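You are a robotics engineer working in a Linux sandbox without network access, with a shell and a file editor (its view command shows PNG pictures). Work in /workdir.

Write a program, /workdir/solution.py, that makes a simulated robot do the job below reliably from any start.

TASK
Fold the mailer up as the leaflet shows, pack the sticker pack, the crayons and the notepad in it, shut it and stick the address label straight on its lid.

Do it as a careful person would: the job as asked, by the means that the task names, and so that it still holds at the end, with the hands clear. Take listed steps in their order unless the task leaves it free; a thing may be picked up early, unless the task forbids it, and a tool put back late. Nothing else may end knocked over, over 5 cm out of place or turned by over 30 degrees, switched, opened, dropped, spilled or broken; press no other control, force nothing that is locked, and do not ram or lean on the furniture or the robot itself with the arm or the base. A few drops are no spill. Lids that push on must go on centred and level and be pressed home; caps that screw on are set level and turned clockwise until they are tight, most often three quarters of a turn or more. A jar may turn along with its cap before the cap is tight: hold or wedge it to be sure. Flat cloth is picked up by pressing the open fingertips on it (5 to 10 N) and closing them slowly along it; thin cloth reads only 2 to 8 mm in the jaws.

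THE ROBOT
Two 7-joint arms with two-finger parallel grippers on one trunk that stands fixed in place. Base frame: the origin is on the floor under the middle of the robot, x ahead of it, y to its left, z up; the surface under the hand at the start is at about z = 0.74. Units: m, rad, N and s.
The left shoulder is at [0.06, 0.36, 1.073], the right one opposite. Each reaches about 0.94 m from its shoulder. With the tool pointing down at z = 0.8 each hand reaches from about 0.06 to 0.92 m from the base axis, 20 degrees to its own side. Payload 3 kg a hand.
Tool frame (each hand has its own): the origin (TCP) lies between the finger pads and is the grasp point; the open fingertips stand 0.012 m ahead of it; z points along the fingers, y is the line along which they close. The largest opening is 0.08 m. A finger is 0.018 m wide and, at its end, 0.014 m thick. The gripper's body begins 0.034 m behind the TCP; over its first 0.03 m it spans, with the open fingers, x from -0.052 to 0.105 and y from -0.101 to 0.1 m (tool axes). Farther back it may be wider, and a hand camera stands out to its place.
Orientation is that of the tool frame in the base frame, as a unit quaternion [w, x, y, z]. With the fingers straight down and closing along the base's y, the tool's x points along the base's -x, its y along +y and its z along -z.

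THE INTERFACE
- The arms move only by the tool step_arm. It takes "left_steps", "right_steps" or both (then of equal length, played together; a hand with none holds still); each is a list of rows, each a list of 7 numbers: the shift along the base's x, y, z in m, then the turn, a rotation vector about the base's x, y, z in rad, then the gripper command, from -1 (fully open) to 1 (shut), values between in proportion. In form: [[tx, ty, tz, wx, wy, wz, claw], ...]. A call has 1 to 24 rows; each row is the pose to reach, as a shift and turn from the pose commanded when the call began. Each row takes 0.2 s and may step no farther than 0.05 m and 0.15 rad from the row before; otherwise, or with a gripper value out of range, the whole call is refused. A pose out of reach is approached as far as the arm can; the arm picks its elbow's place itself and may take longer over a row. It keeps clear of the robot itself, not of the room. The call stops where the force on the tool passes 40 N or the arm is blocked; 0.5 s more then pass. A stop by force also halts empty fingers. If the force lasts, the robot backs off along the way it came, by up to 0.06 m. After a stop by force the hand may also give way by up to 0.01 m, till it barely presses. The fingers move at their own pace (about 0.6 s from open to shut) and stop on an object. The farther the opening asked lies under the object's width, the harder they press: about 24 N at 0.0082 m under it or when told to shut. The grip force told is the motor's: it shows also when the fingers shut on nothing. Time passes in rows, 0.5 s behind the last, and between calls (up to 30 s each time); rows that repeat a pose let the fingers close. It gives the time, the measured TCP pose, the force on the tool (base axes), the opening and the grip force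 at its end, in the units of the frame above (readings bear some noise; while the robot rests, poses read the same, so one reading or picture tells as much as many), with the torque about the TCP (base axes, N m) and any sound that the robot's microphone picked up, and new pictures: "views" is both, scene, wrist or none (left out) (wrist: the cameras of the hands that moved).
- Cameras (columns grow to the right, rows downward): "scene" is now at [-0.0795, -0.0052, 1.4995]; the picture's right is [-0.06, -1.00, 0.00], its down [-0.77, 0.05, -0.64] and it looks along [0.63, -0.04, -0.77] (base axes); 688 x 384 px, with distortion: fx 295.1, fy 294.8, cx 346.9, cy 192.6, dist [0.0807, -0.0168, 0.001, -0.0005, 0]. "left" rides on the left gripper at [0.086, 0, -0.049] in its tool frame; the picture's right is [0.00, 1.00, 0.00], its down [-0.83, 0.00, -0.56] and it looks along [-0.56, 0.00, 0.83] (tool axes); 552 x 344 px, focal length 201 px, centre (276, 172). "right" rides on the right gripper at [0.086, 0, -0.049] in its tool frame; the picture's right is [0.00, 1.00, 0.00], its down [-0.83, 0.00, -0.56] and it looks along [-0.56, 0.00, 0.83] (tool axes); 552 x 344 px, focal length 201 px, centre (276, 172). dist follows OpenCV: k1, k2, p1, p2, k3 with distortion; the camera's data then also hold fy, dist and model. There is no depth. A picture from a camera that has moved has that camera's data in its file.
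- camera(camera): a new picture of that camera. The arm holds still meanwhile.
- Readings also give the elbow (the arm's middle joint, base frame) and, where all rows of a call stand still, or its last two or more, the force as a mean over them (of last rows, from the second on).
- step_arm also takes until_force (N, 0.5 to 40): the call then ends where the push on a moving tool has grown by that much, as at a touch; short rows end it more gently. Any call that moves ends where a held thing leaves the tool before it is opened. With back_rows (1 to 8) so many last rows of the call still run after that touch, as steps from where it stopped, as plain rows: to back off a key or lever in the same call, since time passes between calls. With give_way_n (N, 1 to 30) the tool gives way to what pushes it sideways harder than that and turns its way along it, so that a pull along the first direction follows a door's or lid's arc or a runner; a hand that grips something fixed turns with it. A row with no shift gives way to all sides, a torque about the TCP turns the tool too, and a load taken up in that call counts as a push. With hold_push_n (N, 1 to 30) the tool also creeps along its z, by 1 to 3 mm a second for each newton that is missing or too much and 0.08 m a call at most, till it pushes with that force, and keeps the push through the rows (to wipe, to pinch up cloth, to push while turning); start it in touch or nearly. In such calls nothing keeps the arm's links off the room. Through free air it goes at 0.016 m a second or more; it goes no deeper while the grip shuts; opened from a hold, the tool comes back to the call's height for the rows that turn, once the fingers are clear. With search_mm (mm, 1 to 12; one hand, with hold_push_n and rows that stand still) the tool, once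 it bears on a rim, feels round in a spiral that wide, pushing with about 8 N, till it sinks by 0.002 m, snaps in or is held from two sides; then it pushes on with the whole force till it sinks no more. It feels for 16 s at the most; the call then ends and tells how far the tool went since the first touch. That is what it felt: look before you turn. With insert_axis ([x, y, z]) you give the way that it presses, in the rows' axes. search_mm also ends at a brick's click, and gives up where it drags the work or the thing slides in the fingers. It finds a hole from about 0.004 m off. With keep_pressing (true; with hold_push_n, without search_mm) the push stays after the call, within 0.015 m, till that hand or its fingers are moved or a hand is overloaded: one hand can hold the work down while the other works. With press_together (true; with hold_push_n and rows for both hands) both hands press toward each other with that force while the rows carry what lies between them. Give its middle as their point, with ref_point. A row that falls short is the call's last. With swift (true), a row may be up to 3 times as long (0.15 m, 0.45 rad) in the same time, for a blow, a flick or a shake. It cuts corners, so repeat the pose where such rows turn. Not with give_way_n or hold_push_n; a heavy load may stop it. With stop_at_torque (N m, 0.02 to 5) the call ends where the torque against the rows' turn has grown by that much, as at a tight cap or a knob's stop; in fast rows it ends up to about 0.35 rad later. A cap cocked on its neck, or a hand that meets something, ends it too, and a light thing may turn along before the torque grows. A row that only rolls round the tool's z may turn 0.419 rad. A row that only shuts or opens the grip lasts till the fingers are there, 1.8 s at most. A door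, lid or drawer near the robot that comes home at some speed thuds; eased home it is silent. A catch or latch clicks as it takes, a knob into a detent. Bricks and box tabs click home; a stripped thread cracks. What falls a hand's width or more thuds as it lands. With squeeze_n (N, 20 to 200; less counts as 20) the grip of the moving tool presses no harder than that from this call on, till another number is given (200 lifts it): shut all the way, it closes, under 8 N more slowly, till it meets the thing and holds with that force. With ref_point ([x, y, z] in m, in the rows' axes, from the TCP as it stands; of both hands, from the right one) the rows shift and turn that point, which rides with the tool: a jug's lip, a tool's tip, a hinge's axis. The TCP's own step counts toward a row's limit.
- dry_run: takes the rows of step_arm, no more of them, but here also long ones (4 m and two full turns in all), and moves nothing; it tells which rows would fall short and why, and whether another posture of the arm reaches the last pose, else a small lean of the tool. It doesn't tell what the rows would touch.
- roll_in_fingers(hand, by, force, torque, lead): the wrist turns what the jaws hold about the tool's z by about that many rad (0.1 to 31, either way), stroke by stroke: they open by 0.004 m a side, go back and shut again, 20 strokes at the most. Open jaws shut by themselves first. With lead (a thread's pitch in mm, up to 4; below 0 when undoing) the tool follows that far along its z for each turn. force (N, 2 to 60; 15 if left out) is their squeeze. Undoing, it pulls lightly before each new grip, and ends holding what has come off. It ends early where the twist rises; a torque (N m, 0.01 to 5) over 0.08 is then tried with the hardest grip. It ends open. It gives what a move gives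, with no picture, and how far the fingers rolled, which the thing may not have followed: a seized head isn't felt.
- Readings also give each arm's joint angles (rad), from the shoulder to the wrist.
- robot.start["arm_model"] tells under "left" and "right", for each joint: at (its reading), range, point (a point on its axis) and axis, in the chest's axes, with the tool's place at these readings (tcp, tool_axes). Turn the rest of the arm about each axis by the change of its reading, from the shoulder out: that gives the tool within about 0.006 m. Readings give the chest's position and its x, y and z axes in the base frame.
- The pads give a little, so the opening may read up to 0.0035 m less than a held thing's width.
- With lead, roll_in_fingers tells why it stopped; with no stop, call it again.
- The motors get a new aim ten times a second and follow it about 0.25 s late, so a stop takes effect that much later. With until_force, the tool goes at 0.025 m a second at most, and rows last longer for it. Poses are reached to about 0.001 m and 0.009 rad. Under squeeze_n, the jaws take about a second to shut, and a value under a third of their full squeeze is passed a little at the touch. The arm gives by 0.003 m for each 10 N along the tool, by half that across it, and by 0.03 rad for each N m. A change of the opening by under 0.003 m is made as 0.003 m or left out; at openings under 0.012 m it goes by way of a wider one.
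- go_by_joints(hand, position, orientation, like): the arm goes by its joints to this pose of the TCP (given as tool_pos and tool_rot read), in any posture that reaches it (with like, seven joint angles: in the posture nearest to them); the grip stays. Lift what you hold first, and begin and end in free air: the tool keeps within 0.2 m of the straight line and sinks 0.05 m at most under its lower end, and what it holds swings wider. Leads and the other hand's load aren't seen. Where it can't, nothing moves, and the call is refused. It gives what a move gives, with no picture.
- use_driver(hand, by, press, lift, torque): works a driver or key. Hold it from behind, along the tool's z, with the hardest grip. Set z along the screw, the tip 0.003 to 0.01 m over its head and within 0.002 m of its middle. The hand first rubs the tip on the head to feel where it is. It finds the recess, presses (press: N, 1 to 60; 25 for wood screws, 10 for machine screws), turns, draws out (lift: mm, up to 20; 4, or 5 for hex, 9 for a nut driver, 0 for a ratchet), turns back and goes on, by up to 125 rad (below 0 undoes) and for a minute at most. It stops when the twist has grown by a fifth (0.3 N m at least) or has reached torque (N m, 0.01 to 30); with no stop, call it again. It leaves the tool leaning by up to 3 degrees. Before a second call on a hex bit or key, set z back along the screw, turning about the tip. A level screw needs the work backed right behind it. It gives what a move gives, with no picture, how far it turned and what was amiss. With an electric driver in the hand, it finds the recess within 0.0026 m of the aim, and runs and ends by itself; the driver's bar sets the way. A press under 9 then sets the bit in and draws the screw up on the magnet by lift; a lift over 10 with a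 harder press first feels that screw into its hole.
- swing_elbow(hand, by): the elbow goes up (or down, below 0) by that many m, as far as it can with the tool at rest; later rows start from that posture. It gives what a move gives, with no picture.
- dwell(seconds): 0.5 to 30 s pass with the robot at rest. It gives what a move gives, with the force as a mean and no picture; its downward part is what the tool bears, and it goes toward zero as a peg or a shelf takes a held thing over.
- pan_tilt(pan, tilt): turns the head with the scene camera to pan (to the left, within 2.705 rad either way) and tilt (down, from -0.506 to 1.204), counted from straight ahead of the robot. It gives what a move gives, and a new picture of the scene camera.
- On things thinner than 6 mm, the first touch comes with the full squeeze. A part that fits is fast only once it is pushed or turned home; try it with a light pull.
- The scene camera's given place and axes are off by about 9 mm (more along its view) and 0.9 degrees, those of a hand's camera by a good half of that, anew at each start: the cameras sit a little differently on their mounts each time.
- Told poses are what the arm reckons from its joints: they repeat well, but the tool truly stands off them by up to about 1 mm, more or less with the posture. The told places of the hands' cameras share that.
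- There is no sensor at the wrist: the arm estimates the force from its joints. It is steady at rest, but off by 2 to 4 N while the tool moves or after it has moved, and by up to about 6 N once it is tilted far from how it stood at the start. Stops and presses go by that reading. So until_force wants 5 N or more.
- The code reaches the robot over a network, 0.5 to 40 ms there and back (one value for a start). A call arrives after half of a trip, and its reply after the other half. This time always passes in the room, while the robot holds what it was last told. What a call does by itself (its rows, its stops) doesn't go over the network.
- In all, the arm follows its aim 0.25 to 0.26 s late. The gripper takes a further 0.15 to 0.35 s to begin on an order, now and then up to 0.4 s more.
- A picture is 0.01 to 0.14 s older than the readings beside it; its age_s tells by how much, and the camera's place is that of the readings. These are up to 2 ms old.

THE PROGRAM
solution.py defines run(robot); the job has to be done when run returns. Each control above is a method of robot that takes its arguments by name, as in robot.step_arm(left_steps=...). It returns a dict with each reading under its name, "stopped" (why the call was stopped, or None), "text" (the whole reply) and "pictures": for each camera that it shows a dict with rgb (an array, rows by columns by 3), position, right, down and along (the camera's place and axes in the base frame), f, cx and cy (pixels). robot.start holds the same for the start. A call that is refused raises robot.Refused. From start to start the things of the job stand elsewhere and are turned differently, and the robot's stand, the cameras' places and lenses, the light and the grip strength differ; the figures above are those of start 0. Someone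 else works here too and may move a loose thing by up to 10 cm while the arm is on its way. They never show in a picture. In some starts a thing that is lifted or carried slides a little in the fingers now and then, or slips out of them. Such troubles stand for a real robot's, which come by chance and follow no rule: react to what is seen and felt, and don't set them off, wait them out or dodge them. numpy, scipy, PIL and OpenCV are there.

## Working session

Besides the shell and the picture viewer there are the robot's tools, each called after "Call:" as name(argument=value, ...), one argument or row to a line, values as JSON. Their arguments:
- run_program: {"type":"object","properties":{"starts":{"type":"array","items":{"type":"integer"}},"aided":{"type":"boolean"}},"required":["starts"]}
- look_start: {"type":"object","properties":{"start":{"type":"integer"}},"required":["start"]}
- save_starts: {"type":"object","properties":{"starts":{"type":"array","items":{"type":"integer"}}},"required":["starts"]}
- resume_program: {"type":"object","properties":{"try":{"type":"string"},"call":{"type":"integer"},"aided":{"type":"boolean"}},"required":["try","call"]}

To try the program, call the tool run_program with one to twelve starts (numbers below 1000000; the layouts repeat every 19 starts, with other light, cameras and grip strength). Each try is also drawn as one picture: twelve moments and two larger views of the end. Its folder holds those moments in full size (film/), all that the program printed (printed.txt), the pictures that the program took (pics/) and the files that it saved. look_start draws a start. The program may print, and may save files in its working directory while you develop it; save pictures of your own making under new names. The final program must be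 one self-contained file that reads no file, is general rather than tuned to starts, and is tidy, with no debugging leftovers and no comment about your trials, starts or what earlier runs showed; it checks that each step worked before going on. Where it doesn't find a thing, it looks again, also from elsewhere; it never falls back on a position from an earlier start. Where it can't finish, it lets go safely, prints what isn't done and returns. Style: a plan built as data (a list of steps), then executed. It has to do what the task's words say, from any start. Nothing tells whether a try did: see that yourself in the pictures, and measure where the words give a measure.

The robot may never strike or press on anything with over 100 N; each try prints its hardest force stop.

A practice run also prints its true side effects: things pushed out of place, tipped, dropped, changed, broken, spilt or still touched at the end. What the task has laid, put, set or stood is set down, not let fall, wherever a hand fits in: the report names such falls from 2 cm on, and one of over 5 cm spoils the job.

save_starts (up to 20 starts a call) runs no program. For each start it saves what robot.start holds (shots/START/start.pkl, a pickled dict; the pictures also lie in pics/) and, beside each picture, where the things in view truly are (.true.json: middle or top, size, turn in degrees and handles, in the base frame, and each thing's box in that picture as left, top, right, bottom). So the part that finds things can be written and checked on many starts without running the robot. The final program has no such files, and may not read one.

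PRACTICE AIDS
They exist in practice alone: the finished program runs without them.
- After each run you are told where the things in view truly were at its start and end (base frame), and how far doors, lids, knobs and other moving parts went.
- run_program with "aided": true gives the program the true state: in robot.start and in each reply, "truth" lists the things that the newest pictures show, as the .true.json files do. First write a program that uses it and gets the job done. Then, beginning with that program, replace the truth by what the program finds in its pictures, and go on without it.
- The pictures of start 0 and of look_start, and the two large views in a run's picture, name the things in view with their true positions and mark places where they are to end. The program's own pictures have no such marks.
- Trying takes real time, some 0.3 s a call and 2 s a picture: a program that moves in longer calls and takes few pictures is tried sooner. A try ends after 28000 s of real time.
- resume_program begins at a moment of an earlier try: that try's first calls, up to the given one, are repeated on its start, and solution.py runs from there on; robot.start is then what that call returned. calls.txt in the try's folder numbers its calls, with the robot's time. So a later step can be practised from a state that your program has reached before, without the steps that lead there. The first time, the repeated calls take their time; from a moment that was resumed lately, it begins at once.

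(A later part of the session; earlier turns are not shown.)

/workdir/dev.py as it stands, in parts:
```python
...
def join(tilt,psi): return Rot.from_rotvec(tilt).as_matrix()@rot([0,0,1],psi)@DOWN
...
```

Call:
run_program(
  starts=[0,1,3,4,5,15],
  aided=true,
)

```text
start 0: the program ran to its end; ended at 13 s after 16 calls; force stops 0; side effects: none; picture: runs/051_start0/film.png
truly, at the start (base frame, m): mailer middle [0.471, -0.109, 0.741], turned -103.0 degrees; sticker pack middle [0.639, 0.254, 0.752], turned -17.0 degrees; mailer inside top [0.475, -0.11, 0.743], turned -103.0 degrees; crayons middle [0.662, 0.329, 0.753], turned -15.0 degrees; notepad middle [0.616, 0.176, 0.752], turned -18.0 degrees; address label middle [0.531, -0.439, 0.815], turned -89.0 degrees; order tray middle [0.64, 0.255, 0.745], turned -17.0 degrees; mailer left inner wall middle [0.516, 0.078, 0.741], turned to 0.0 degrees (shut 90.0, open 0.0); mailer right wall top middle [0.434, -0.264, 0.741], turned to 0.0 degrees (shut 90.0, open 0.0); mailer right outer wall middle [0.441, -0.233, 0.741], turned to -0.0 degrees (shut 90.0, open 0.0); mailer right back ear middle [0.527, -0.247, 0.741], turned to 0.0 degrees (shut 90.0, open 0.0); mailer right inner wall middle [0.426, -0.295, 0.741], turned to 0.0 degrees (shut 90.0, open 0.0); mailer left wall top middle [0.508, 0.047, 0.741], turned to 0.0 degrees (shut 90.0, open 0.0); mailer right front ear middle [0.358, -0.206, 0.741], turned to -0.0 degrees (shut 90.0, open 0.0); mailer right lid wing middle [0.616, -0.255, 0.741], turned to 0.0 degrees (shut 90.0, open 0.0); label feeder middle [0.572, -0.438, 0.777], turned -89.0 degrees
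truly, at the end (base frame, m): mailer middle [0.471, -0.109, 0.741], turned -103.0 degrees; sticker pack middle [0.639, 0.254, 0.752], turned -17.0 degrees; mailer inside top [0.475, -0.11, 0.743], turned -103.0 degrees; crayons middle [0.662, 0.329, 0.753], turned -15.0 degrees; notepad middle [0.616, 0.176, 0.752], turned -18.0 degrees; address label middle [0.531, -0.439, 0.815], turned -89.0 degrees; mailer right back ear middle [0.527, -0.247, 0.741], turned to 0.0 degrees (shut 90.0, open 0.0); mailer left outer wall middle [0.501, 0.015, 0.741], turned to -0.0 degrees (shut 90.0, open 0.0); mailer left wall top middle [0.508, 0.047, 0.741], turned to 0.0 degrees (shut 90.0, open 0.0); mailer left inner wall middle [0.516, 0.078, 0.741], turned to 0.0 degrees (shut 90.0, open 0.0); mailer right outer wall middle [0.441, -0.233, 0.741], turned to -0.0 degrees (shut 90.0, open 0.0); mailer right wall top middle [0.434, -0.264, 0.741], turned to 0.0 degrees (shut 90.0, open 0.0); mailer left back ear middle [0.583, -0.011, 0.741], turned to 0.0 degrees (shut 90.0, open 0.0); mailer right inner wall middle [0.426, -0.295, 0.741], turned to 0.0 degrees (shut 90.0, open 0.0); mailer left front ear middle [0.415, 0.029, 0.741], turned to -0.0 degrees (shut 90.0, open 0.0); mailer right lid wing middle [0.616, -0.255, 0.741], turned to 0.0 degrees (shut 90.0, open 0.0)
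truly, parts that move: mailer left inner wall turns from 90 (shut) to 0 (open) degrees: 0 at the start, 0 to 0 on the way, 0 at the end; mailer right wall top turns from 90 (shut) to 0 (open) degrees: 0 at the start, 0 to 0 on the way, 0 at the end; mailer right outer wall turns from 90 (shut) to 0 (open) degrees: -0 at the start, -0 to -0 on the way, -0 at the end; mailer right back ear turns from 90 (shut) to 0 (open) degrees: 0 at the start, 0 to 0 on the way, 0 at the end; mailer right inner wall turns from 90 (shut) to 0 (open) degrees: 0 at the start, 0 to 0 on the way, 0 at the end; mailer left wall top turns from 90 (shut) to 0 (open) degrees: 0 at the start, 0 to 0 on the way, 0 at the end; mailer right front ear turns from 90 (shut) to 0 (open) degrees: -0 at the start, -0 to -0 on the way, -0 at the end; mailer right lid wing turns from 90 (shut) to 0 (open) degrees: 0 at the start, 0 to 0 on the way, 0 at the end

start 1: the program ran to its end; ended at 14 s after 16 calls; force stops 0; side effects: none; picture: runs/051_start1/film.png
truly, at the start (base frame, m): mailer middle [0.597, -0.021, 0.741], turned -78.0 degrees; sticker pack middle [0.699, 0.448, 0.752], turned 62.0 degrees; mailer inside top [0.601, -0.02, 0.743], turned -78.0 degrees; crayons middle [0.629, 0.486, 0.753], turned 63.0 degrees; notepad middle [0.77, 0.41, 0.752], turned 60.0 degrees; address label middle [0.704, -0.296, 0.815], turned -95.0 degrees; mailer right front ear middle [0.538, -0.158, 0.741], turned to -0.0 degrees (shut 90.0, open 0.0); mailer front wall middle [0.512, -0.04, 0.741], turned to 0.0 degrees (shut 90.0, open 0.0); mailer right outer wall middle [0.624, -0.146, 0.741], turned to -0.0 degrees (shut 90.0, open 0.0); mailer right wall top middle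 [0.631, -0.177, 0.741], turned to 0.0 degrees (shut 90.0, open 0.0); mailer right inner wall middle [0.638, -0.208, 0.741], turned to 0.0 degrees (shut 90.0, open 0.0); mailer right back ear middle [0.708, -0.121, 0.741], turned to 0.0 degrees (shut 90.0, open 0.0); mailer left inner wall middle [0.557, 0.166, 0.741], turned to 0.0 degrees (shut 90.0, open 0.0); mailer back wall middle [0.684, -0.002, 0.741], turned to -0.0 degrees (shut 90.0, open 0.0); mailer left front ear middle [0.487, 0.079, 0.741], turned to -0.0 degrees (shut 90.0, open 0.0); mailer left wall top middle [0.564, 0.135, 0.741], turned to 0.0 degrees (shut 90.0, open 0.0)
truly, at the end (base frame, m): mailer middle [0.597, -0.021, 0.741], turned -78.0 degrees; sticker pack middle [0.699, 0.448, 0.752], turned 62.0 degrees; mailer inside top [0.601, -0.02, 0.743], turned -78.0 degrees; crayons middle [0.629, 0.486, 0.753], turned 63.0 degrees; notepad middle [0.77, 0.41, 0.752], turned 60.0 degrees; address label middle [0.704, -0.296, 0.815], turned -95.0 degrees; mailer right outer wall middle [0.624, -0.146, 0.741], turned to -0.0 degrees (shut 90.0, open 0.0); mailer right wall top middle [0.631, -0.177, 0.741], turned to 0.0 degrees (shut 90.0, open 0.0); mailer left back ear middle [0.657, 0.116, 0.741], turned to 0.0 degrees (shut 90.0, open 0.0); mailer right inner wall middle [0.638, -0.208, 0.741], turned to 0.0 degrees (shut 90.0, open 0.0); mailer left outer wall middle [0.571, 0.104, 0.741], turned to -0.0 degrees (shut 90.0, open 0.0); mailer left wall top middle [0.564, 0.135, 0.741], turned to 0.0 degrees (shut 90.0, open 0.0); mailer right back ear middle [0.708, -0.121, 0.741], turned to 0.0 degrees (shut 90.0, open 0.0); mailer left inner wall middle [0.557, 0.166, 0.741], turned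 to 0.0 degrees (shut 90.0, open 0.0); mailer right front ear middle [0.538, -0.158, 0.741], turned to -0.0 degrees (shut 90.0, open 0.0); mailer left lid wing middle [0.746, 0.122, 0.741], turned to 0.0 degrees (shut 90.0, open 0.0)
truly, parts that move: mailer right front ear turns from 90 (shut) to 0 (open) degrees: -0 at the start, -0 to -0 on the way, -0 at the end; mailer front wall turns from 90 (shut) to 0 (open) degrees: 0 at the start, 0 to 0 on the way, 0 at the end; mailer right outer wall turns from 90 (shut) to 0 (open) degrees: -0 at the start, -0 to -0 on the way, -0 at the end; mailer right wall top turns from 90 (shut) to 0 (open) degrees: 0 at the start, 0 to 0 on the way, 0 at the end; mailer right inner wall turns from 90 (shut) to 0 (open) degrees: 0 at the start, 0 to 0 on the way, 0 at the end; mailer right back ear turns from 90 (shut) to 0 (open) degrees: 0 at the start, 0 to 0 on the way, 0 at the end; mailer left inner wall turns from 90 (shut) to 0 (open) degrees: 0 at the start, 0 to 0 on the way, 0 at the end; mailer back wall turns from 90 (shut) to 0 (open) degrees: -0 at the start, -0 to -0 on the way, -0 at the end

start 3: the program ran to its end; ended at 15 s after 17 calls; force stops 0; side effects: none; picture: runs/051_start3/film.png
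truly, at the start (base frame, m): mailer middle [0.488, -0.034, 0.741], turned 25.0 degrees; sticker pack middle [0.719, 0.373, 0.752], turned 128.0 degrees; mailer inside top [0.486, -0.03, 0.743], turned 25.0 degrees; crayons middle [0.656, 0.324, 0.753], turned 129.0 degrees; notepad middle [0.783, 0.422, 0.752], turned 126.0 degrees; address label middle [0.603, -0.288, 0.815], turned -103.0 degrees; mailer front wall middle [0.525, -0.113, 0.741], turned to 0.0 degrees (shut 90.0, open 0.0); label feeder middle [0.644, -0.297, 0.777], turned -103.0 degrees; mailer left front ear middle [0.415, -0.164, 0.741], turned to -0.0 degrees (shut 90.0, open 0.0); mailer right front ear middle [0.634, -0.062, 0.741], turned to -0.0 degrees (shut 90.0, open 0.0); mailer left outer wall middle [0.372, -0.088, 0.741], turned to -0.0 degrees (shut 90.0, open 0.0); mailer right outer wall middle [0.604, 0.02, 0.741], turned to -0.0 degrees (shut 90.0, open 0.0); mailer left wall top middle [0.343, -0.101, 0.741], turned to -0.0 degrees (shut 90.0, open 0.0); mailer left inner wall middle [0.314, -0.115, 0.741], turned to -0.0 degrees (shut 90.0, open 0.0); mailer right wall top middle [0.633, 0.033, 0.741], turned to 0.0 degrees (shut 90.0, open 0.0); mailer back wall middle [0.451, 0.046, 0.741], turned to -0.0 degrees (shut 90.0, open 0.0)
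truly, at the end (base frame, m): mailer middle [0.488, -0.034, 0.741], turned 25.0 degrees; sticker pack middle [0.719, 0.373, 0.752], turned 128.0 degrees; mailer inside top [0.486, -0.03, 0.743], turned 25.0 degrees; crayons middle [0.656, 0.324, 0.753], turned 129.0 degrees; notepad middle [0.783, 0.422, 0.752], turned 126.0 degrees; address label middle [0.603, -0.288, 0.815], turned -103.0 degrees; mailer right back ear middle [0.561, 0.096, 0.741], turned to 0.0 degrees (shut 90.0, open 0.0); mailer front wall middle [0.525, -0.113, 0.741], turned to 0.0 degrees (shut 90.0, open 0.0); mailer right lid wing middle [0.512, 0.171, 0.741], turned to 0.0 degrees (shut 90.0, open 0.0); mailer back wall middle [0.451, 0.046, 0.741], turned to -0.0 degrees (shut 90.0, open 0.0); mailer right outer wall middle [0.604, 0.02, 0.741], turned to -0.0 degrees (shut 90.0, open 0.0); mailer left front ear middle [0.415, -0.164, 0.741], turned to -0.0 degrees (shut 90.0, open 0.0); mailer lid middle [0.414, 0.124, 0.741], turned to -0.0 degrees (shut 90.0, open 0.0); mailer right wall top middle [0.633, 0.033, 0.741], turned to 0.0 degrees (shut 90.0, open 0.0); label feeder middle [0.644, -0.297, 0.777], turned -103.0 degrees; mailer right inner wall middle [0.662, 0.047, 0.741], turned to 0.0 degrees (shut 90.0, open 0.0)
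truly, parts that move: mailer front wall turns from 90 (shut) to 0 (open) degrees: 0 at the start, 0 to 0 on the way, 0 at the end; mailer left front ear turns from 90 (shut) to 0 (open) degrees: -0 at the start, -0 to -0 on the way, -0 at the end; mailer right front ear turns from 90 (shut) to 0 (open) degrees: -0 at the start, -0 to -0 on the way, -0 at the end; mailer left outer wall turns from 90 (shut) to 0 (open) degrees: -0 at the start, -0 to -0 on the way, -0 at the end; mailer right outer wall turns from 90 (shut) to 0 (open) degrees: -0 at the start, -0 to -0 on the way, -0 at the end; mailer left wall top turns from 90 (shut) to 0 (open) degrees: -0 at the start, -0 to -0 on the way, -0 at the end; mailer left inner wall turns from 90 (shut) to 0 (open) degrees: -0 at the start, -0 to -0 on the way, -0 at the end; mailer right wall top turns from 90 (shut) to 0 (open) degrees: 0 at the start, 0 to 0 on the way, 0 at the end

start 4: the program ran to its end; ended at 12 s after 16 calls; force stops 0; side effects: none; picture: runs/051_start4/film.png
truly, at the start (base frame, m): mailer middle [0.489, -0.088, 0.741], turned -140.0 degrees; sticker pack middle [0.639, 0.291, 0.752], turned -155.0 degrees; mailer inside top [0.491, -0.091, 0.743], turned -140.0 degrees; crayons middle [0.672, 0.22, 0.753], turned -153.0 degrees; notepad middle [0.605, 0.365, 0.752], turned -157.0 degrees; address label middle [0.511, -0.448, 0.815], turned -80.0 degrees; order tray middle [0.639, 0.29, 0.745], turned -155.0 degrees; mailer right lid wing middle [0.518, -0.293, 0.741], turned to 0.0 degrees (shut 90.0, open 0.0); mailer right back ear middle [0.451, -0.232, 0.741], turned to 0.0 degrees (shut 90.0, open 0.0); mailer back wall middle [0.545, -0.156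, 0.741], turned to -0.0 degrees (shut 90.0, open 0.0); mailer lid middle [0.6, -0.222, 0.741], turned to -0.0 degrees (shut 90.0, open 0.0); mailer tuck flap middle [0.653, -0.286, 0.741], turned to -0.0 degrees (shut 90.0, open 0.0); mailer right outer wall middle [0.391, -0.17, 0.741], turned to -0.0 degrees (shut 90.0, open 0.0); label feeder middle [0.552, -0.44, 0.777], turned -80.0 degrees; mailer right wall top middle [0.366, -0.19, 0.741], turned to 0.0 degrees (shut 90.0, open 0.0); mailer left lid wing middle [0.684, -0.154, 0.741], turned to 0.0 degrees (shut 90.0, open 0.0)
truly, at the end (base frame, m): mailer middle [0.489, -0.088, 0.741], turned -140.0 degrees; sticker pack middle [0.639, 0.291, 0.752], turned -155.0 degrees; mailer inside top [0.491, -0.091, 0.743], turned -140.0 degrees; crayons middle [0.672, 0.22, 0.753], turned -153.0 degrees; notepad middle [0.605, 0.365, 0.752], turned -157.0 degrees; address label middle [0.511, -0.448, 0.815], turned -80.0 degrees; mailer left front ear middle [0.526, 0.056, 0.741], turned to -0.0 degrees (shut 90.0, open 0.0); mailer back wall middle [0.545, -0.156, 0.741], turned to -0.0 degrees (shut 90.0, open 0.0); mailer right lid wing middle [0.518, -0.293, 0.741], turned to 0.0 degrees (shut 90.0, open 0.0); mailer lid middle [0.6, -0.222, 0.741], turned to -0.0 degrees (shut 90.0, open 0.0); mailer right back ear middle [0.451, -0.232, 0.741], turned to 0.0 degrees (shut 90.0, open 0.0); mailer left outer wall middle [0.587, -0.007, 0.741], turned to -0.0 degrees (shut 90.0, open 0.0); mailer left wall top middle [0.612, 0.014, 0.741], turned to 0.0 degrees (shut 90.0, open 0.0); mailer left inner wall middle [0.636, 0.034, 0.741], turned to 0.0 degrees (shut 90.0, open 0.0); mailer front wall middle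 [0.433, -0.021, 0.741], turned to 0.0 degrees (shut 90.0, open 0.0); mailer tuck flap middle [0.653, -0.286, 0.741], turned to -0.0 degrees (shut 90.0, open 0.0)
truly, parts that move: mailer right lid wing turns from 90 (shut) to 0 (open) degrees: 0 at the start, 0 to 0 on the way, 0 at the end; mailer right back ear turns from 90 (shut) to 0 (open) degrees: 0 at the start, 0 to 0 on the way, 0 at the end; mailer back wall turns from 90 (shut) to 0 (open) degrees: -0 at the start, -0 to -0 on the way, -0 at the end; mailer lid turns from 90 (shut) to 0 (open) degrees: -0 at the start, -0 to -0 on the way, -0 at the end; mailer tuck flap turns from 90 (shut) to 0 (open) degrees: -0 at the start, -0 to -0 on the way, -0 at the end; mailer right outer wall turns from 90 (shut) to 0 (open) degrees: -0 at the start, -0 to -0 on the way, -0 at the end; mailer right wall top turns from 90 (shut) to 0 (open) degrees: 0 at the start, 0 to 0 on the way, 0 at the end; mailer left lid wing turns from 90 (shut) to 0 (open) degrees: 0 at the start, 0 to 0 on the way, 0 at the end

start 5: the program ran to its end; ended at 15 s after 16 calls; force stops 0; side effects: none; picture: runs/051_start5/film.png
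truly, at the start (base frame, m): mailer middle [0.436, -0.17, 0.741], turned -72.0 degrees; sticker pack middle [0.489, 0.199, 0.752], turned -135.0 degrees; mailer inside top [0.44, -0.168, 0.743], turned -72.0 degrees; crayons middle [0.544, 0.143, 0.753], turned -134.0 degrees; notepad middle [0.432, 0.257, 0.752], turned -137.0 degrees; address label middle [0.475, -0.448, 0.815], turned -114.0 degrees; mailer right outer wall middle [0.476, -0.291, 0.741], turned to -0.0 degrees (shut 90.0, open 0.0); mailer right wall top middle [0.487, -0.321, 0.741], turned to 0.0 degrees (shut 90.0, open 0.0); mailer right front ear middle [0.392, -0.312, 0.741], turned to -0.0 degrees (shut 90.0, open 0.0); mailer right inner wall middle [0.497, -0.351, 0.741], turned to 0.0 degrees (shut 90.0, open 0.0); mailer right back ear middle [0.557, -0.257, 0.741], turned to 0.0 degrees (shut 90.0, open 0.0); order tray middle [0.489, 0.199, 0.745], turned -135.0 degrees; mailer front wall middle [0.353, -0.197, 0.741], turned to 0.0 degrees (shut 90.0, open 0.0); label feeder middle [0.513, -0.465, 0.777], turned -114.0 degrees; mailer back wall middle [0.52, -0.142, 0.741], turned to -0.0 degrees (shut 90.0, open 0.0); mailer left lid wing middle [0.568, -0.011, 0.741], turned to 0.0 degrees (shut 90.0, open 0.0)
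truly, at the end (base frame, m): mailer middle [0.436, -0.17, 0.741], turned -72.0 degrees; sticker pack middle [0.489, 0.199, 0.752], turned -135.0 degrees; mailer inside top [0.44, -0.168, 0.743], turned -72.0 degrees; crayons middle [0.544, 0.143, 0.753], turned -134.0 degrees; notepad middle [0.432, 0.257, 0.752], turned -137.0 degrees; address label middle [0.475, -0.448, 0.815], turned -114.0 degrees; mailer right outer wall middle [0.476, -0.291, 0.741], turned to -0.0 degrees (shut 90.0, open 0.0); mailer left back ear middle [0.48, -0.027, 0.741], turned to 0.0 degrees (shut 90.0, open 0.0); mailer right wall top middle [0.487, -0.321, 0.741], turned to 0.0 degrees (shut 90.0, open 0.0); mailer right inner wall middle [0.497, -0.351, 0.741], turned to 0.0 degrees (shut 90.0, open 0.0); mailer left outer wall middle [0.396, -0.049, 0.741], turned to -0.0 degrees (shut 90.0, open 0.0); mailer right front ear middle [0.392, -0.312, 0.741], turned to -0.0 degrees (shut 90.0, open 0.0); mailer right back ear middle [0.557, -0.257, 0.741], turned to 0.0 degrees (shut 90.0, open 0.0); mailer left wall top middle [0.385, -0.018, 0.741], turned to 0.0 degrees (shut 90.0, open 0.0); mailer left lid wing middle [0.568, -0.011, 0.741], turned to 0.0 degrees (shut 90.0, open 0.0); mailer left inner wall middle [0.375, 0.012, 0.741], turned to 0.0 degrees (shut 90.0, open 0.0)
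truly, parts that move: mailer right outer wall turns from 90 (shut) to 0 (open) degrees: -0 at the start, -0 to -0 on the way, -0 at the end; mailer right wall top turns from 90 (shut) to 0 (open) degrees: 0 at the start, 0 to 0 on the way, 0 at the end; mailer right front ear turns from 90 (shut) to 0 (open) degrees: -0 at the start, -0 to -0 on the way, -0 at the end; mailer right inner wall turns from 90 (shut) to 0 (open) degrees: 0 at the start, 0 to 0 on the way, 0 at the end; mailer right back ear turns from 90 (shut) to 0 (open) degrees: 0 at the start, 0 to 0 on the way, 0 at the end; mailer front wall turns from 90 (shut) to 0 (open) degrees: 0 at the start, 0 to 0 on the way, 0 at the end; mailer back wall turns from 90 (shut) to 0 (open) degrees: -0 at the start, -0 to -0 on the way, -0 at the end; mailer left lid wing turns from 90 (shut) to 0 (open) degrees: 0 at the start, 0 to 0 on the way, 0 at the end

start 15: the program ran to its end; ended at 13 s after 16 calls; force stops 0; side effects: none; picture: runs/051_start15/film.png
truly, at the start (base frame, m): mailer middle [0.444, -0.212, 0.741], turned -99.0 degrees; sticker pack middle [0.481, 0.242, 0.752], turned -113.0 degrees; mailer inside top [0.448, -0.213, 0.743], turned -99.0 degrees; crayons middle [0.554, 0.212, 0.753], turned -111.0 degrees; notepad middle [0.406, 0.274, 0.752], turned -115.0 degrees; address label middle [0.517, -0.452, 0.815], turned -117.0 degrees; mailer right back ear middle [0.511, -0.345, 0.741], turned to 0.0 degrees (shut 90.0, open 0.0); label feeder middle [0.554, -0.47, 0.777], turned -117.0 degrees; mailer right lid wing middle [0.601, -0.347, 0.741], turned to 0.0 degrees (shut 90.0, open 0.0); mailer back wall middle [0.531, -0.226, 0.741], turned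 to -0.0 degrees (shut 90.0, open 0.0); mailer right outer wall middle [0.424, -0.338, 0.741], turned to -0.0 degrees (shut 90.0, open 0.0); mailer lid middle [0.617, -0.24, 0.741], turned to -0.0 degrees (shut 90.0, open 0.0); mailer right wall top middle [0.419, -0.37, 0.741], turned to 0.0 degrees (shut 90.0, open 0.0); mailer right inner wall middle [0.414, -0.401, 0.741], turned to 0.0 degrees (shut 90.0, open 0.0); order tray middle [0.482, 0.242, 0.745], turned -113.0 degrees; mailer leaflet middle [0.817, -0.068, 0.873], turned -76.0 degrees
truly, at the end (base frame, m): mailer middle [0.444, -0.212, 0.741], turned -99.0 degrees; sticker pack middle [0.481, 0.242, 0.752], turned -113.0 degrees; mailer inside top [0.448, -0.213, 0.743], turned -99.0 degrees; crayons middle [0.554, 0.212, 0.753], turned -111.0 degrees; notepad middle [0.406, 0.274, 0.752], turned -115.0 degrees; address label middle [0.517, -0.452, 0.815], turned -117.0 degrees; mailer left outer wall middle [0.465, -0.086, 0.741], turned to -0.0 degrees (shut 90.0, open 0.0); mailer left wall top middle [0.47, -0.054, 0.741], turned to 0.0 degrees (shut 90.0, open 0.0); mailer right back ear middle [0.511, -0.345, 0.741], turned to 0.0 degrees (shut 90.0, open 0.0); mailer left inner wall middle [0.475, -0.023, 0.741], turned to 0.0 degrees (shut 90.0, open 0.0); mailer right outer wall middle [0.424, -0.338, 0.741], turned to -0.0 degrees (shut 90.0, open 0.0); mailer right wall top middle [0.419, -0.37, 0.741], turned to 0.0 degrees (shut 90.0, open 0.0); mailer left back ear middle [0.549, -0.106, 0.741], turned to 0.0 degrees (shut 90.0, open 0.0); mailer right inner wall middle [0.414, -0.401, 0.741], turned to 0.0 degrees (shut 90.0, open 0.0); label feeder middle [0.554, -0.47, 0.777],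 turned -117.0 degrees; mailer left front ear middle [0.378, -0.079, 0.741], turned to -0.0 degrees (shut 90.0, open 0.0)
truly, parts that move: mailer right back ear turns from 90 (shut) to 0 (open) degrees: 0 at the start, 0 to 0 on the way, 0 at the end; mailer right lid wing turns from 90 (shut) to 0 (open) degrees: 0 at the start, 0 to 0 on the way, 0 at the end; mailer back wall turns from 90 (shut) to 0 (open) degrees: -0 at the start, -0 to -0 on the way, -0 at the end; mailer right outer wall turns from 90 (shut) to 0 (open) degrees: -0 at the start, -0 to -0 on the way, -0 at the end; mailer lid turns from 90 (shut) to 0 (open) degrees: -0 at the start, -0 to -0 on the way, -0 at the end; mailer right wall top turns from 90 (shut) to 0 (open) degrees: 0 at the start, 0 to 0 on the way, 0 at the end; mailer right inner wall turns from 90 (shut) to 0 (open) degrees: 0 at the start, 0 to 0 on the way, 0 at the end; mailer right front ear turns from 90 (shut) to 0 (open) degrees: -0 at the start, -0 to -0 on the way, -0 at the end
```

```bash
cd /workdir; ls -d runs/05*; ls -l --time-style=full-iso runs/05[1-9]*/log.txt runs/05[1-9]*/solution.py; cat runs/053*/log.txt; ls runs/053*/pics
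```

```text
runs/050_start0
runs/051_start0
runs/051_start1
runs/051_start15
runs/051_start3
runs/051_start4
runs/051_start5
-rw-r--r-- 1 agent agent  1108 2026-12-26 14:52:44.816849827 +0000 runs/051_start0/log.txt
-rw-r--r-- 1 agent agent 34777 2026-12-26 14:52:27.897176792 +0000 runs/051_start0/solution.py
-rw-r--r-- 1 agent agent  1130 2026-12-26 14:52:49.696850033 +0000 runs/051_start1/log.txt
-rw-r--r-- 1 agent agent 34777 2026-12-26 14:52:32.620953990 +0000 runs/051_start1/solution.py
-rw-r--r-- 1 agent agent  1105 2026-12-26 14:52:48.972850003 +0000 runs/051_start15/log.txt
-rw-r--r-- 1 agent agent 34777 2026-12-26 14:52:31.059867954 +0000 runs/051_start15/solution.py
-rw-r--r-- 1 agent agent  1109 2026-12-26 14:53:11.732850963 +0000 runs/051_start3/log.txt
-rw-r--r-- 1 agent agent 34777 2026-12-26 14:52:56.262320870 +0000 runs/051_start3/solution.py
-rw-r--r-- 1 agent agent  1087 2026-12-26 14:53:07.604850789 +0000 runs/051_start4/log.txt
-rw-r--r-- 1 agent agent 34777 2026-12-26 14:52:54.833510158 +0000 runs/051_start4/solution.py
-rw-r--r-- 1 agent agent  1117 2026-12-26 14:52:53.076850176 +0000 runs/051_start5/log.txt
-rw-r--r-- 1 agent agent 34777 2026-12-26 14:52:32.701018358 +0000 runs/051_start5/solution.pycat: 'runs/053*/log.txt': No such file or directory
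ls: cannot access 'runs/053*/pics': No such file or directory
```

```bash
cd /workdir; ls runs/051_start1/pics; cat runs/051_start1/log.txt | tail -22; python3 - <<'E'
import cv2,numpy as np,glob
rows=[]
for s in (1,3,15):
    fs=[f for f in sorted(glob.glob(f'runs/051_start{s}/pics/*.png')) if '/000_' not in f]
    ims=[cv2.resize(cv2.imread(f)[::(1 if 'scene' in f else -1),::(1 if 'scene' in f else -1)],(400,250),interpolation=cv2.INTER_AREA) for f in fs]
    ims.append(np.zeros_like(ims[0])); rows+=[np.hstack(ims[:4]),np.hstack(ims[4:8])]
cv2.imwrite('tmp/a.png',np.vstack(rows))
E
```

```text
000_left.json
000_left.png
000_right.json
000_right.png
000_scene.json
000_scene.png
005_scene.json
005_scene.png
006_left.json
006_left.png
007_right.json
007_right.png
010_left.json
010_left.png
011_right.json
011_right.png
017_left.json
017_left.png
018_right.json
018_right.png
1 t=3 l -398,-137,230 F 1,0,1 o80 e36 | r 267,-278,231 F -2,0,-2 o80 e39  
2 t=3 l -398,-137,230 F 1,0,1 o80 e36 | r 267,-278,231 F -2,0,-2 o80 e39  
3 t=5 l -398,-137,230 F 0,0,-1 o80 e36 | r 267,-279,230 F -1,-1,-0 o80 e36  
4 t=6 l -398,-137,230 F 0,0,-1 o80 e36 | r 267,-279,230 F -0,-1,-0 o80 e36  
  #6 A: [mailer [0 0 1] yaw 0 tilt 0] | l -398,-137,230 F 0,0,-1 o80 e36 | r 267,-279,230 F -1,-1,-0 o80 e36 emax 0.36
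7 t=8 l -183,-54,239 F -1,1,-1 o80 e33 | r 139,-123,239 F -1,-2,-1 o80 e34  
8 t=9 l -146,-40,240 F -0,-1,-1 o80 e32 | r 117,-96,240 F -1,-2,0 o80 e33  
  #10 B: bw~0 [mailer [0 0 1] yaw 0 tilt 0] | l -146,-40,240 F -0,-1,-1 o80 e32 | r 117,-96,240 F -1,-2,0 o80 e33 emax 0.33
11 t=10 l -140,-11,221 F 0,-2,0 o80 e31 | r 124,-67,220 F -2,-1,0 o80 e32  
12 t=12 l -134,18,202 F -1,0,0 o80 e31 | r 130,-37,202 F -1,-1,0 o80 e32  
13 t=13 l -128,48,183 F -0,-1,-1 o80 e31 | r 136,-8,183 F -2,-1,0 o80 e32  
14 t=14 l -124,67,170 F -0,-2,-2 o80 e31 | r 141,11,170 F -2,-2,1 o80 e32  
  #16 C: bw~0 bw~0 [mailer [0 0 1] yaw 0 tilt 0] | l -124,67,170 F -0,-2,-2 o80 e31 | r 141,11,170 F -2,-2,1 o80 e32 emax 0.31
```

View /workdir/tmp/a.png

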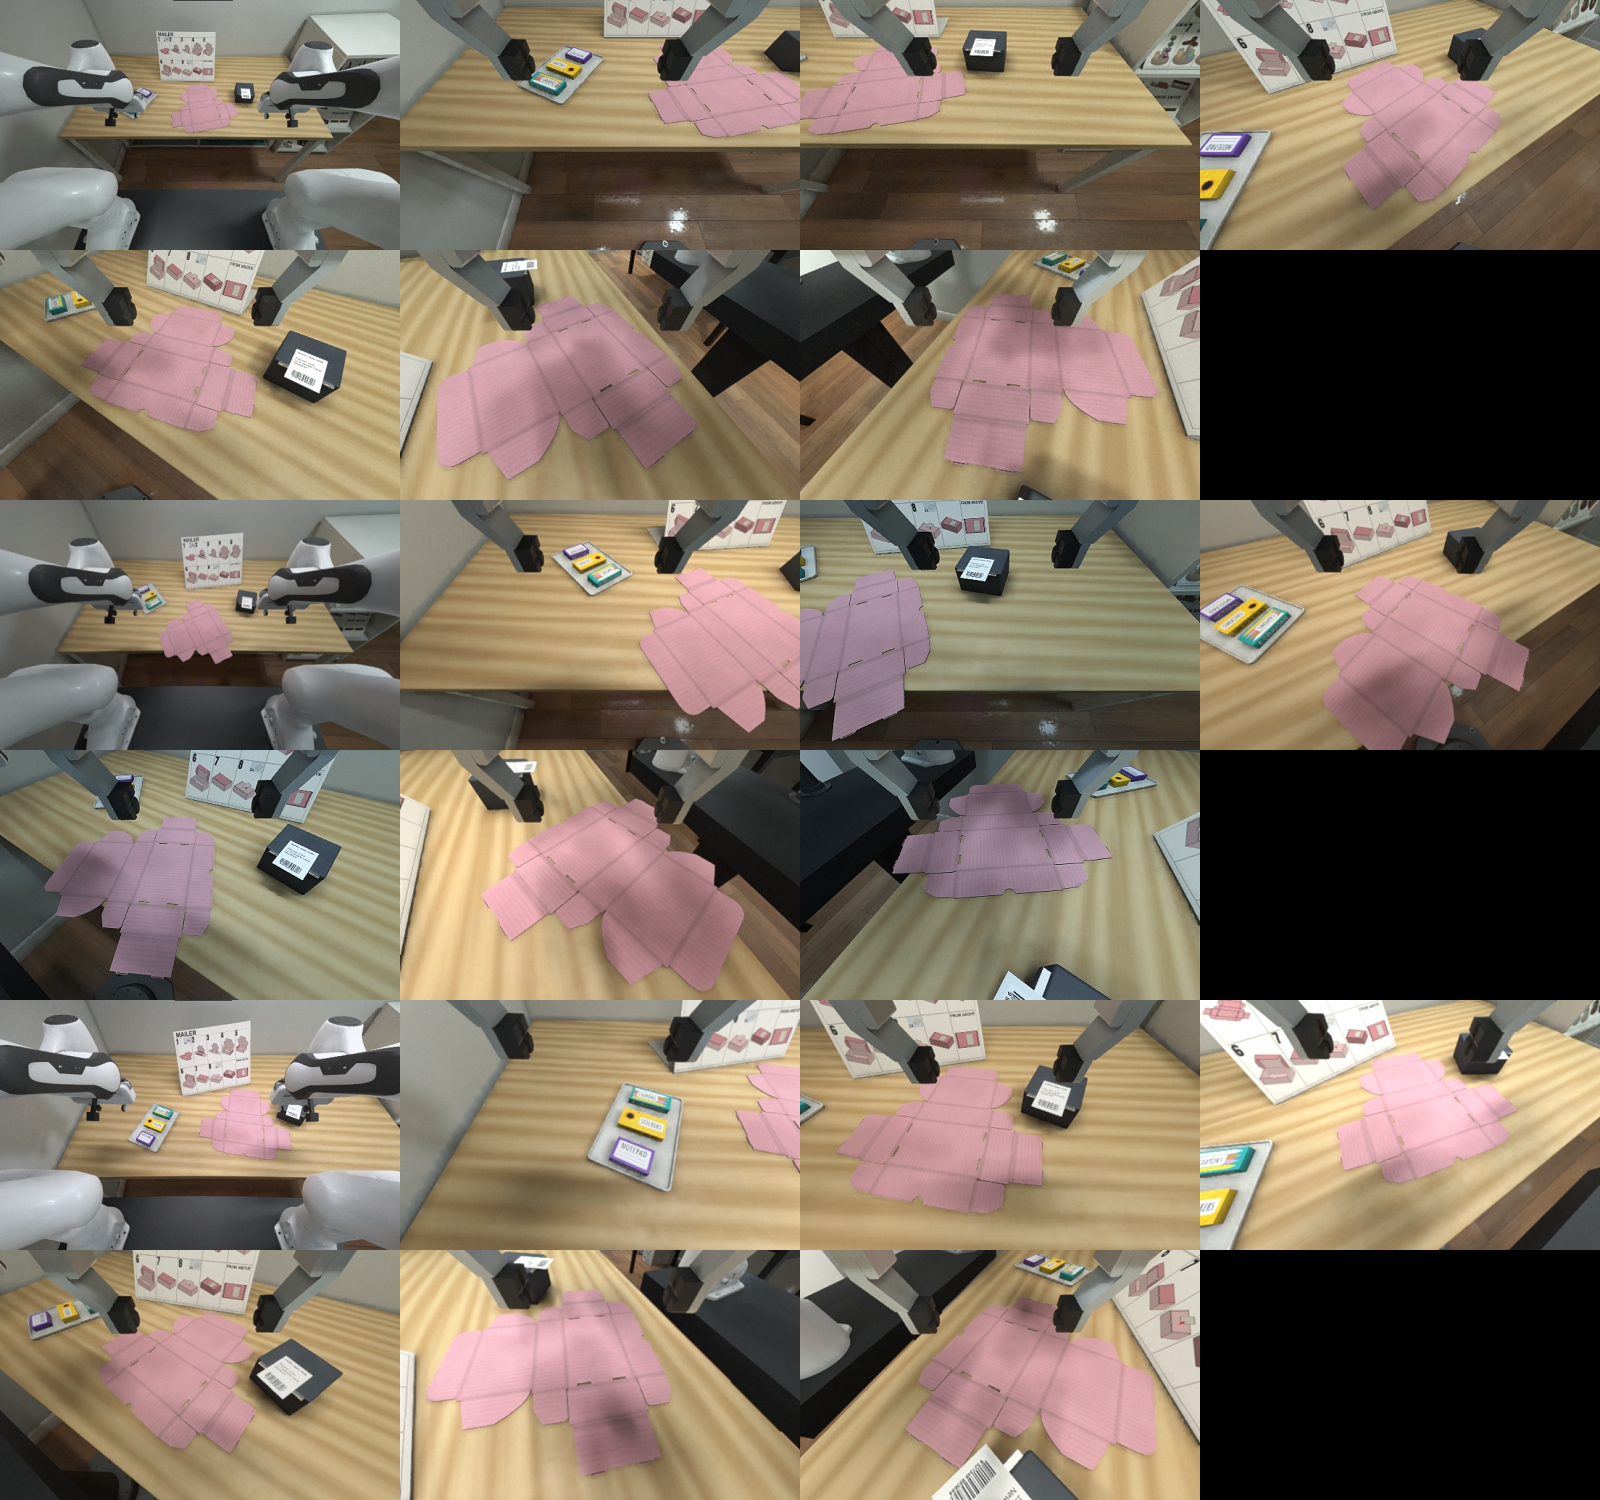

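```bash
cd /workdir; python3 - <<'E'
import cv2,numpy as np,glob
from viz import *
rows=[]
for f in sorted(glob.glob('runs/051_start*/pics/00[5-9]_*.png'))+sorted(glob.glob('shots/*/pics/*scene.png'))[:8]:
    rgb=cv2.imread(f)[:,:,::-1].astype(np.float32)
    s=cv2.blur(rgb,(5,5))[::3,::3].reshape(-1,3); y=s[:,1]-s[:,2]; w=np.median(s[y>np.percentile(y,88)],0)
    b=s*np.array([200,165,110])/w; m=(b@[.61,-1,.39])/(b.sum(1)/3+10)
    h=np.histogram(m,np.arange(-.12,.36,.03))[0]
    print(f[-28:],w.round(),' '.join(f'{100*v/len(m):4.1f}' for v in h), (b[m>.12].mean(0)).round())
E
python3 - <<'E'
import cv2,numpy as np,glob
ims=[]
for f,(x,y) in (('runs/051_start15/pics/006_left.png',(255,105)),('runs/051_start3/pics/010_left.png',(0,110)),('runs/051_start3/pics/011_right.png',(330,85)),('runs/051_start1/pics/006_left.png',(130,30))):
    fs=glob.glob(f) or glob.glob(f.replace('010','011')) ; 
    if not fs: print('no',f); continue
    i=cv2.imread('/workdir/'+fs[0])[::-1,::-1][y:y+170,x:x+170]; ims.append(cv2.resize(i,None,fx=2.4,fy=2.4,interpolation=cv2.INTER_CUBIC))
cv2.imwrite('/workdir/tmp/a.png',np.hstack(ims))
E
ls runs/051_start3/pics runs/051_start15/pics | grep png | tr '\n' ' '
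```

```text
051_start0/pics/005_left.png [216. 199. 149.]  0.2  0.1  4.2 40.8 39.1  1.5  3.6  1.7  4.0  3.7  0.3  0.2  0.0  0.0  0.0 [212. 161. 152.]
51_start0/pics/006_right.png [216. 193. 142.]  0.0  0.0  4.0 55.8 12.3  3.2  5.6  1.9  2.3 12.4  1.9  0.2  0.0  0.0  0.0 [212. 158. 151.]
051_start0/pics/009_left.png [203. 188. 138.]  0.2  0.3  2.3 21.3 44.3  3.0  8.4  3.4  4.4  5.9  4.7  0.2  0.0  0.0  0.0 [203. 152. 147.]
51_start1/pics/005_scene.png [162. 143. 106.]  0.0  0.2 42.1 37.4  5.9  2.9  5.0  2.7  1.3  0.4  1.7  0.0  0.0  0.0  0.0 [171. 122. 112.]
051_start1/pics/006_left.png [181. 159. 116.]  0.2  0.3 14.0 26.8 21.1  6.4 14.8  5.5  1.3  1.2  7.7  0.2  0.1  0.0  0.0 [194. 140. 134.]
51_start1/pics/007_right.png [188. 166. 118.]  0.0  0.0  5.7 25.3 21.7  5.8 18.3 12.4  2.0  1.0  7.6  0.1  0.1  0.0  0.0 [175. 125. 120.]
51_start15/pics/005_left.png [208. 180. 131.]  0.2  0.3  6.4 55.1 30.6  0.5  0.5  0.4  0.4  2.6  1.7  0.2  0.1  0.0  0.0 [208. 154. 150.]
1_start15/pics/006_right.png [186. 158. 110.]  0.0  0.0  2.2 53.7 21.9  1.1  0.9  0.6  0.7  1.7 17.0  0.2  0.0  0.0  0.0 [210. 153. 150.]
51_start15/pics/009_left.png [240. 210. 153.]  0.2  0.2  2.6 36.6 33.4  3.9  5.6  0.7  4.2  3.9  7.1  0.2  0.0  0.0  0.0 [199. 147. 141.]
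51_start3/pics/006_scene.png [162. 143. 106.]  0.1  0.3 11.2 58.4 17.6  2.1  2.7  1.0  1.3  1.7  3.4  0.1  0.0  0.0  0.0 [133.  93.  83.]
051_start3/pics/007_left.png [210. 178. 127.]  0.1  0.3 11.1 41.2 15.1  3.4  5.9  3.8  1.4  3.8 13.4  0.1  0.0  0.0  0.0 [194. 141. 135.]
51_start3/pics/008_right.png [146. 141. 108.]  0.0  0.2  5.0 43.2 16.8  6.8  6.8  4.3  0.9  1.2 14.4  0.1  0.1  0.0  0.0 [197. 142. 139.]
051_start4/pics/005_left.png [174. 163. 123.]  0.1  0.2 12.1 59.2 14.1  2.9  2.5  0.5  0.4  5.4  1.8  0.1  0.0  0.0  0.0 [234. 174. 168.]
51_start4/pics/006_right.png [214. 187. 133.]  0.1  0.0  4.1 53.4 14.2  3.0  5.4  1.6  0.7  3.5 13.5  0.2  0.0  0.0  0.0 [217. 158. 152.]
051_start4/pics/009_left.png [192. 181. 136.]  0.2  0.3  4.5 35.2 31.8  3.8  7.3  1.2  0.8  5.3  8.2  0.1  0.0  0.0  0.0 [207. 152. 151.]
51_start5/pics/005_scene.png [188. 168. 122.]  0.1  0.2 14.4 65.6 11.4  1.8  1.5  1.0  1.0  1.6  1.3  0.0  0.0  0.0  0.0 [181. 131. 121.]
051_start5/pics/006_left.png [157. 145. 106.]  0.2  0.3  7.2 47.4 33.8  0.6  0.5  0.5  0.4  3.0  4.8  0.2  0.1  0.0  0.0 [217. 160. 160.]
51_start5/pics/007_right.png [200. 177. 127.]  0.0  0.1  4.0 55.5 17.5  1.0  0.7  0.7  0.7  5.2 14.0  0.2  0.0  0.0  0.0 [215. 157. 153.]
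shots/0/pics/000_scene.png [231. 206. 151.]  0.1  0.1  5.8 58.5 23.4  1.6  2.3  2.0  2.7  2.0  1.1  0.0  0.0  0.0  0.0 [110.  78.  66.]
shots/1/pics/000_scene.png [161. 144. 105.]  0.1  0.2  8.0 65.8 11.7  1.6  4.3  3.6  1.9  0.6  1.9  0.1  0.0  0.0  0.0 [144. 101.  90.]
shots/10/pics/000_scene.png [180. 157. 112.]  0.1  0.1 10.4 65.5 12.6  2.3  4.0  1.3  1.4  0.7  1.6  0.0  0.0  0.0  0.0 [137.  96.  87.]
shots/11/pics/000_scene.png [178. 166. 124.]  0.1  0.1  6.4 70.1 13.6  1.0  2.0  3.1  1.3  0.4  2.1  0.0  0.0  0.0  0.0 [149. 106.  98.]
shots/12/pics/000_scene.png [182. 164. 123.]  0.1  1.6 19.5 48.1 11.3  4.9  6.0  1.7  2.5  1.7  2.3  0.0  0.0  0.0  0.0 [126.  89.  79.]
shots/13/pics/000_scene.png [204. 158. 106.]  0.1  0.2  1.0 61.7 21.8  1.4  3.6  2.5  2.9  1.8  2.5  0.1  0.0  0.0  0.0 [114.  80.  69.]
shots/14/pics/000_scene.png [172. 145. 100.]  0.1  0.1  1.0 62.1 25.3  1.4  3.6  1.5  1.5  0.8  2.3  0.2  0.0  0.0  0.0 [136.  96.  88.]
shots/15/pics/000_scene.png [205. 177. 134.]  0.1  0.2  5.1 61.4 20.6  2.1  3.3  1.3  1.4  1.8  2.4  0.0  0.0  0.0  0.0 [157. 113. 104.]
no runs/051_start15/pics/006_left.png
no runs/051_start3/pics/011_right.png
000_left.png 000_right.png 000_scene.png 004_scene.png 005_left.png 006_right.png 009_left.png 010_right.png 016_left.png 017_right.png 000_left.png 000_right.png 000_scene.png 006_scene.png 007_left.png 008_right.png 011_left.png 012_right.png 018_left.png 019_right.png 
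```

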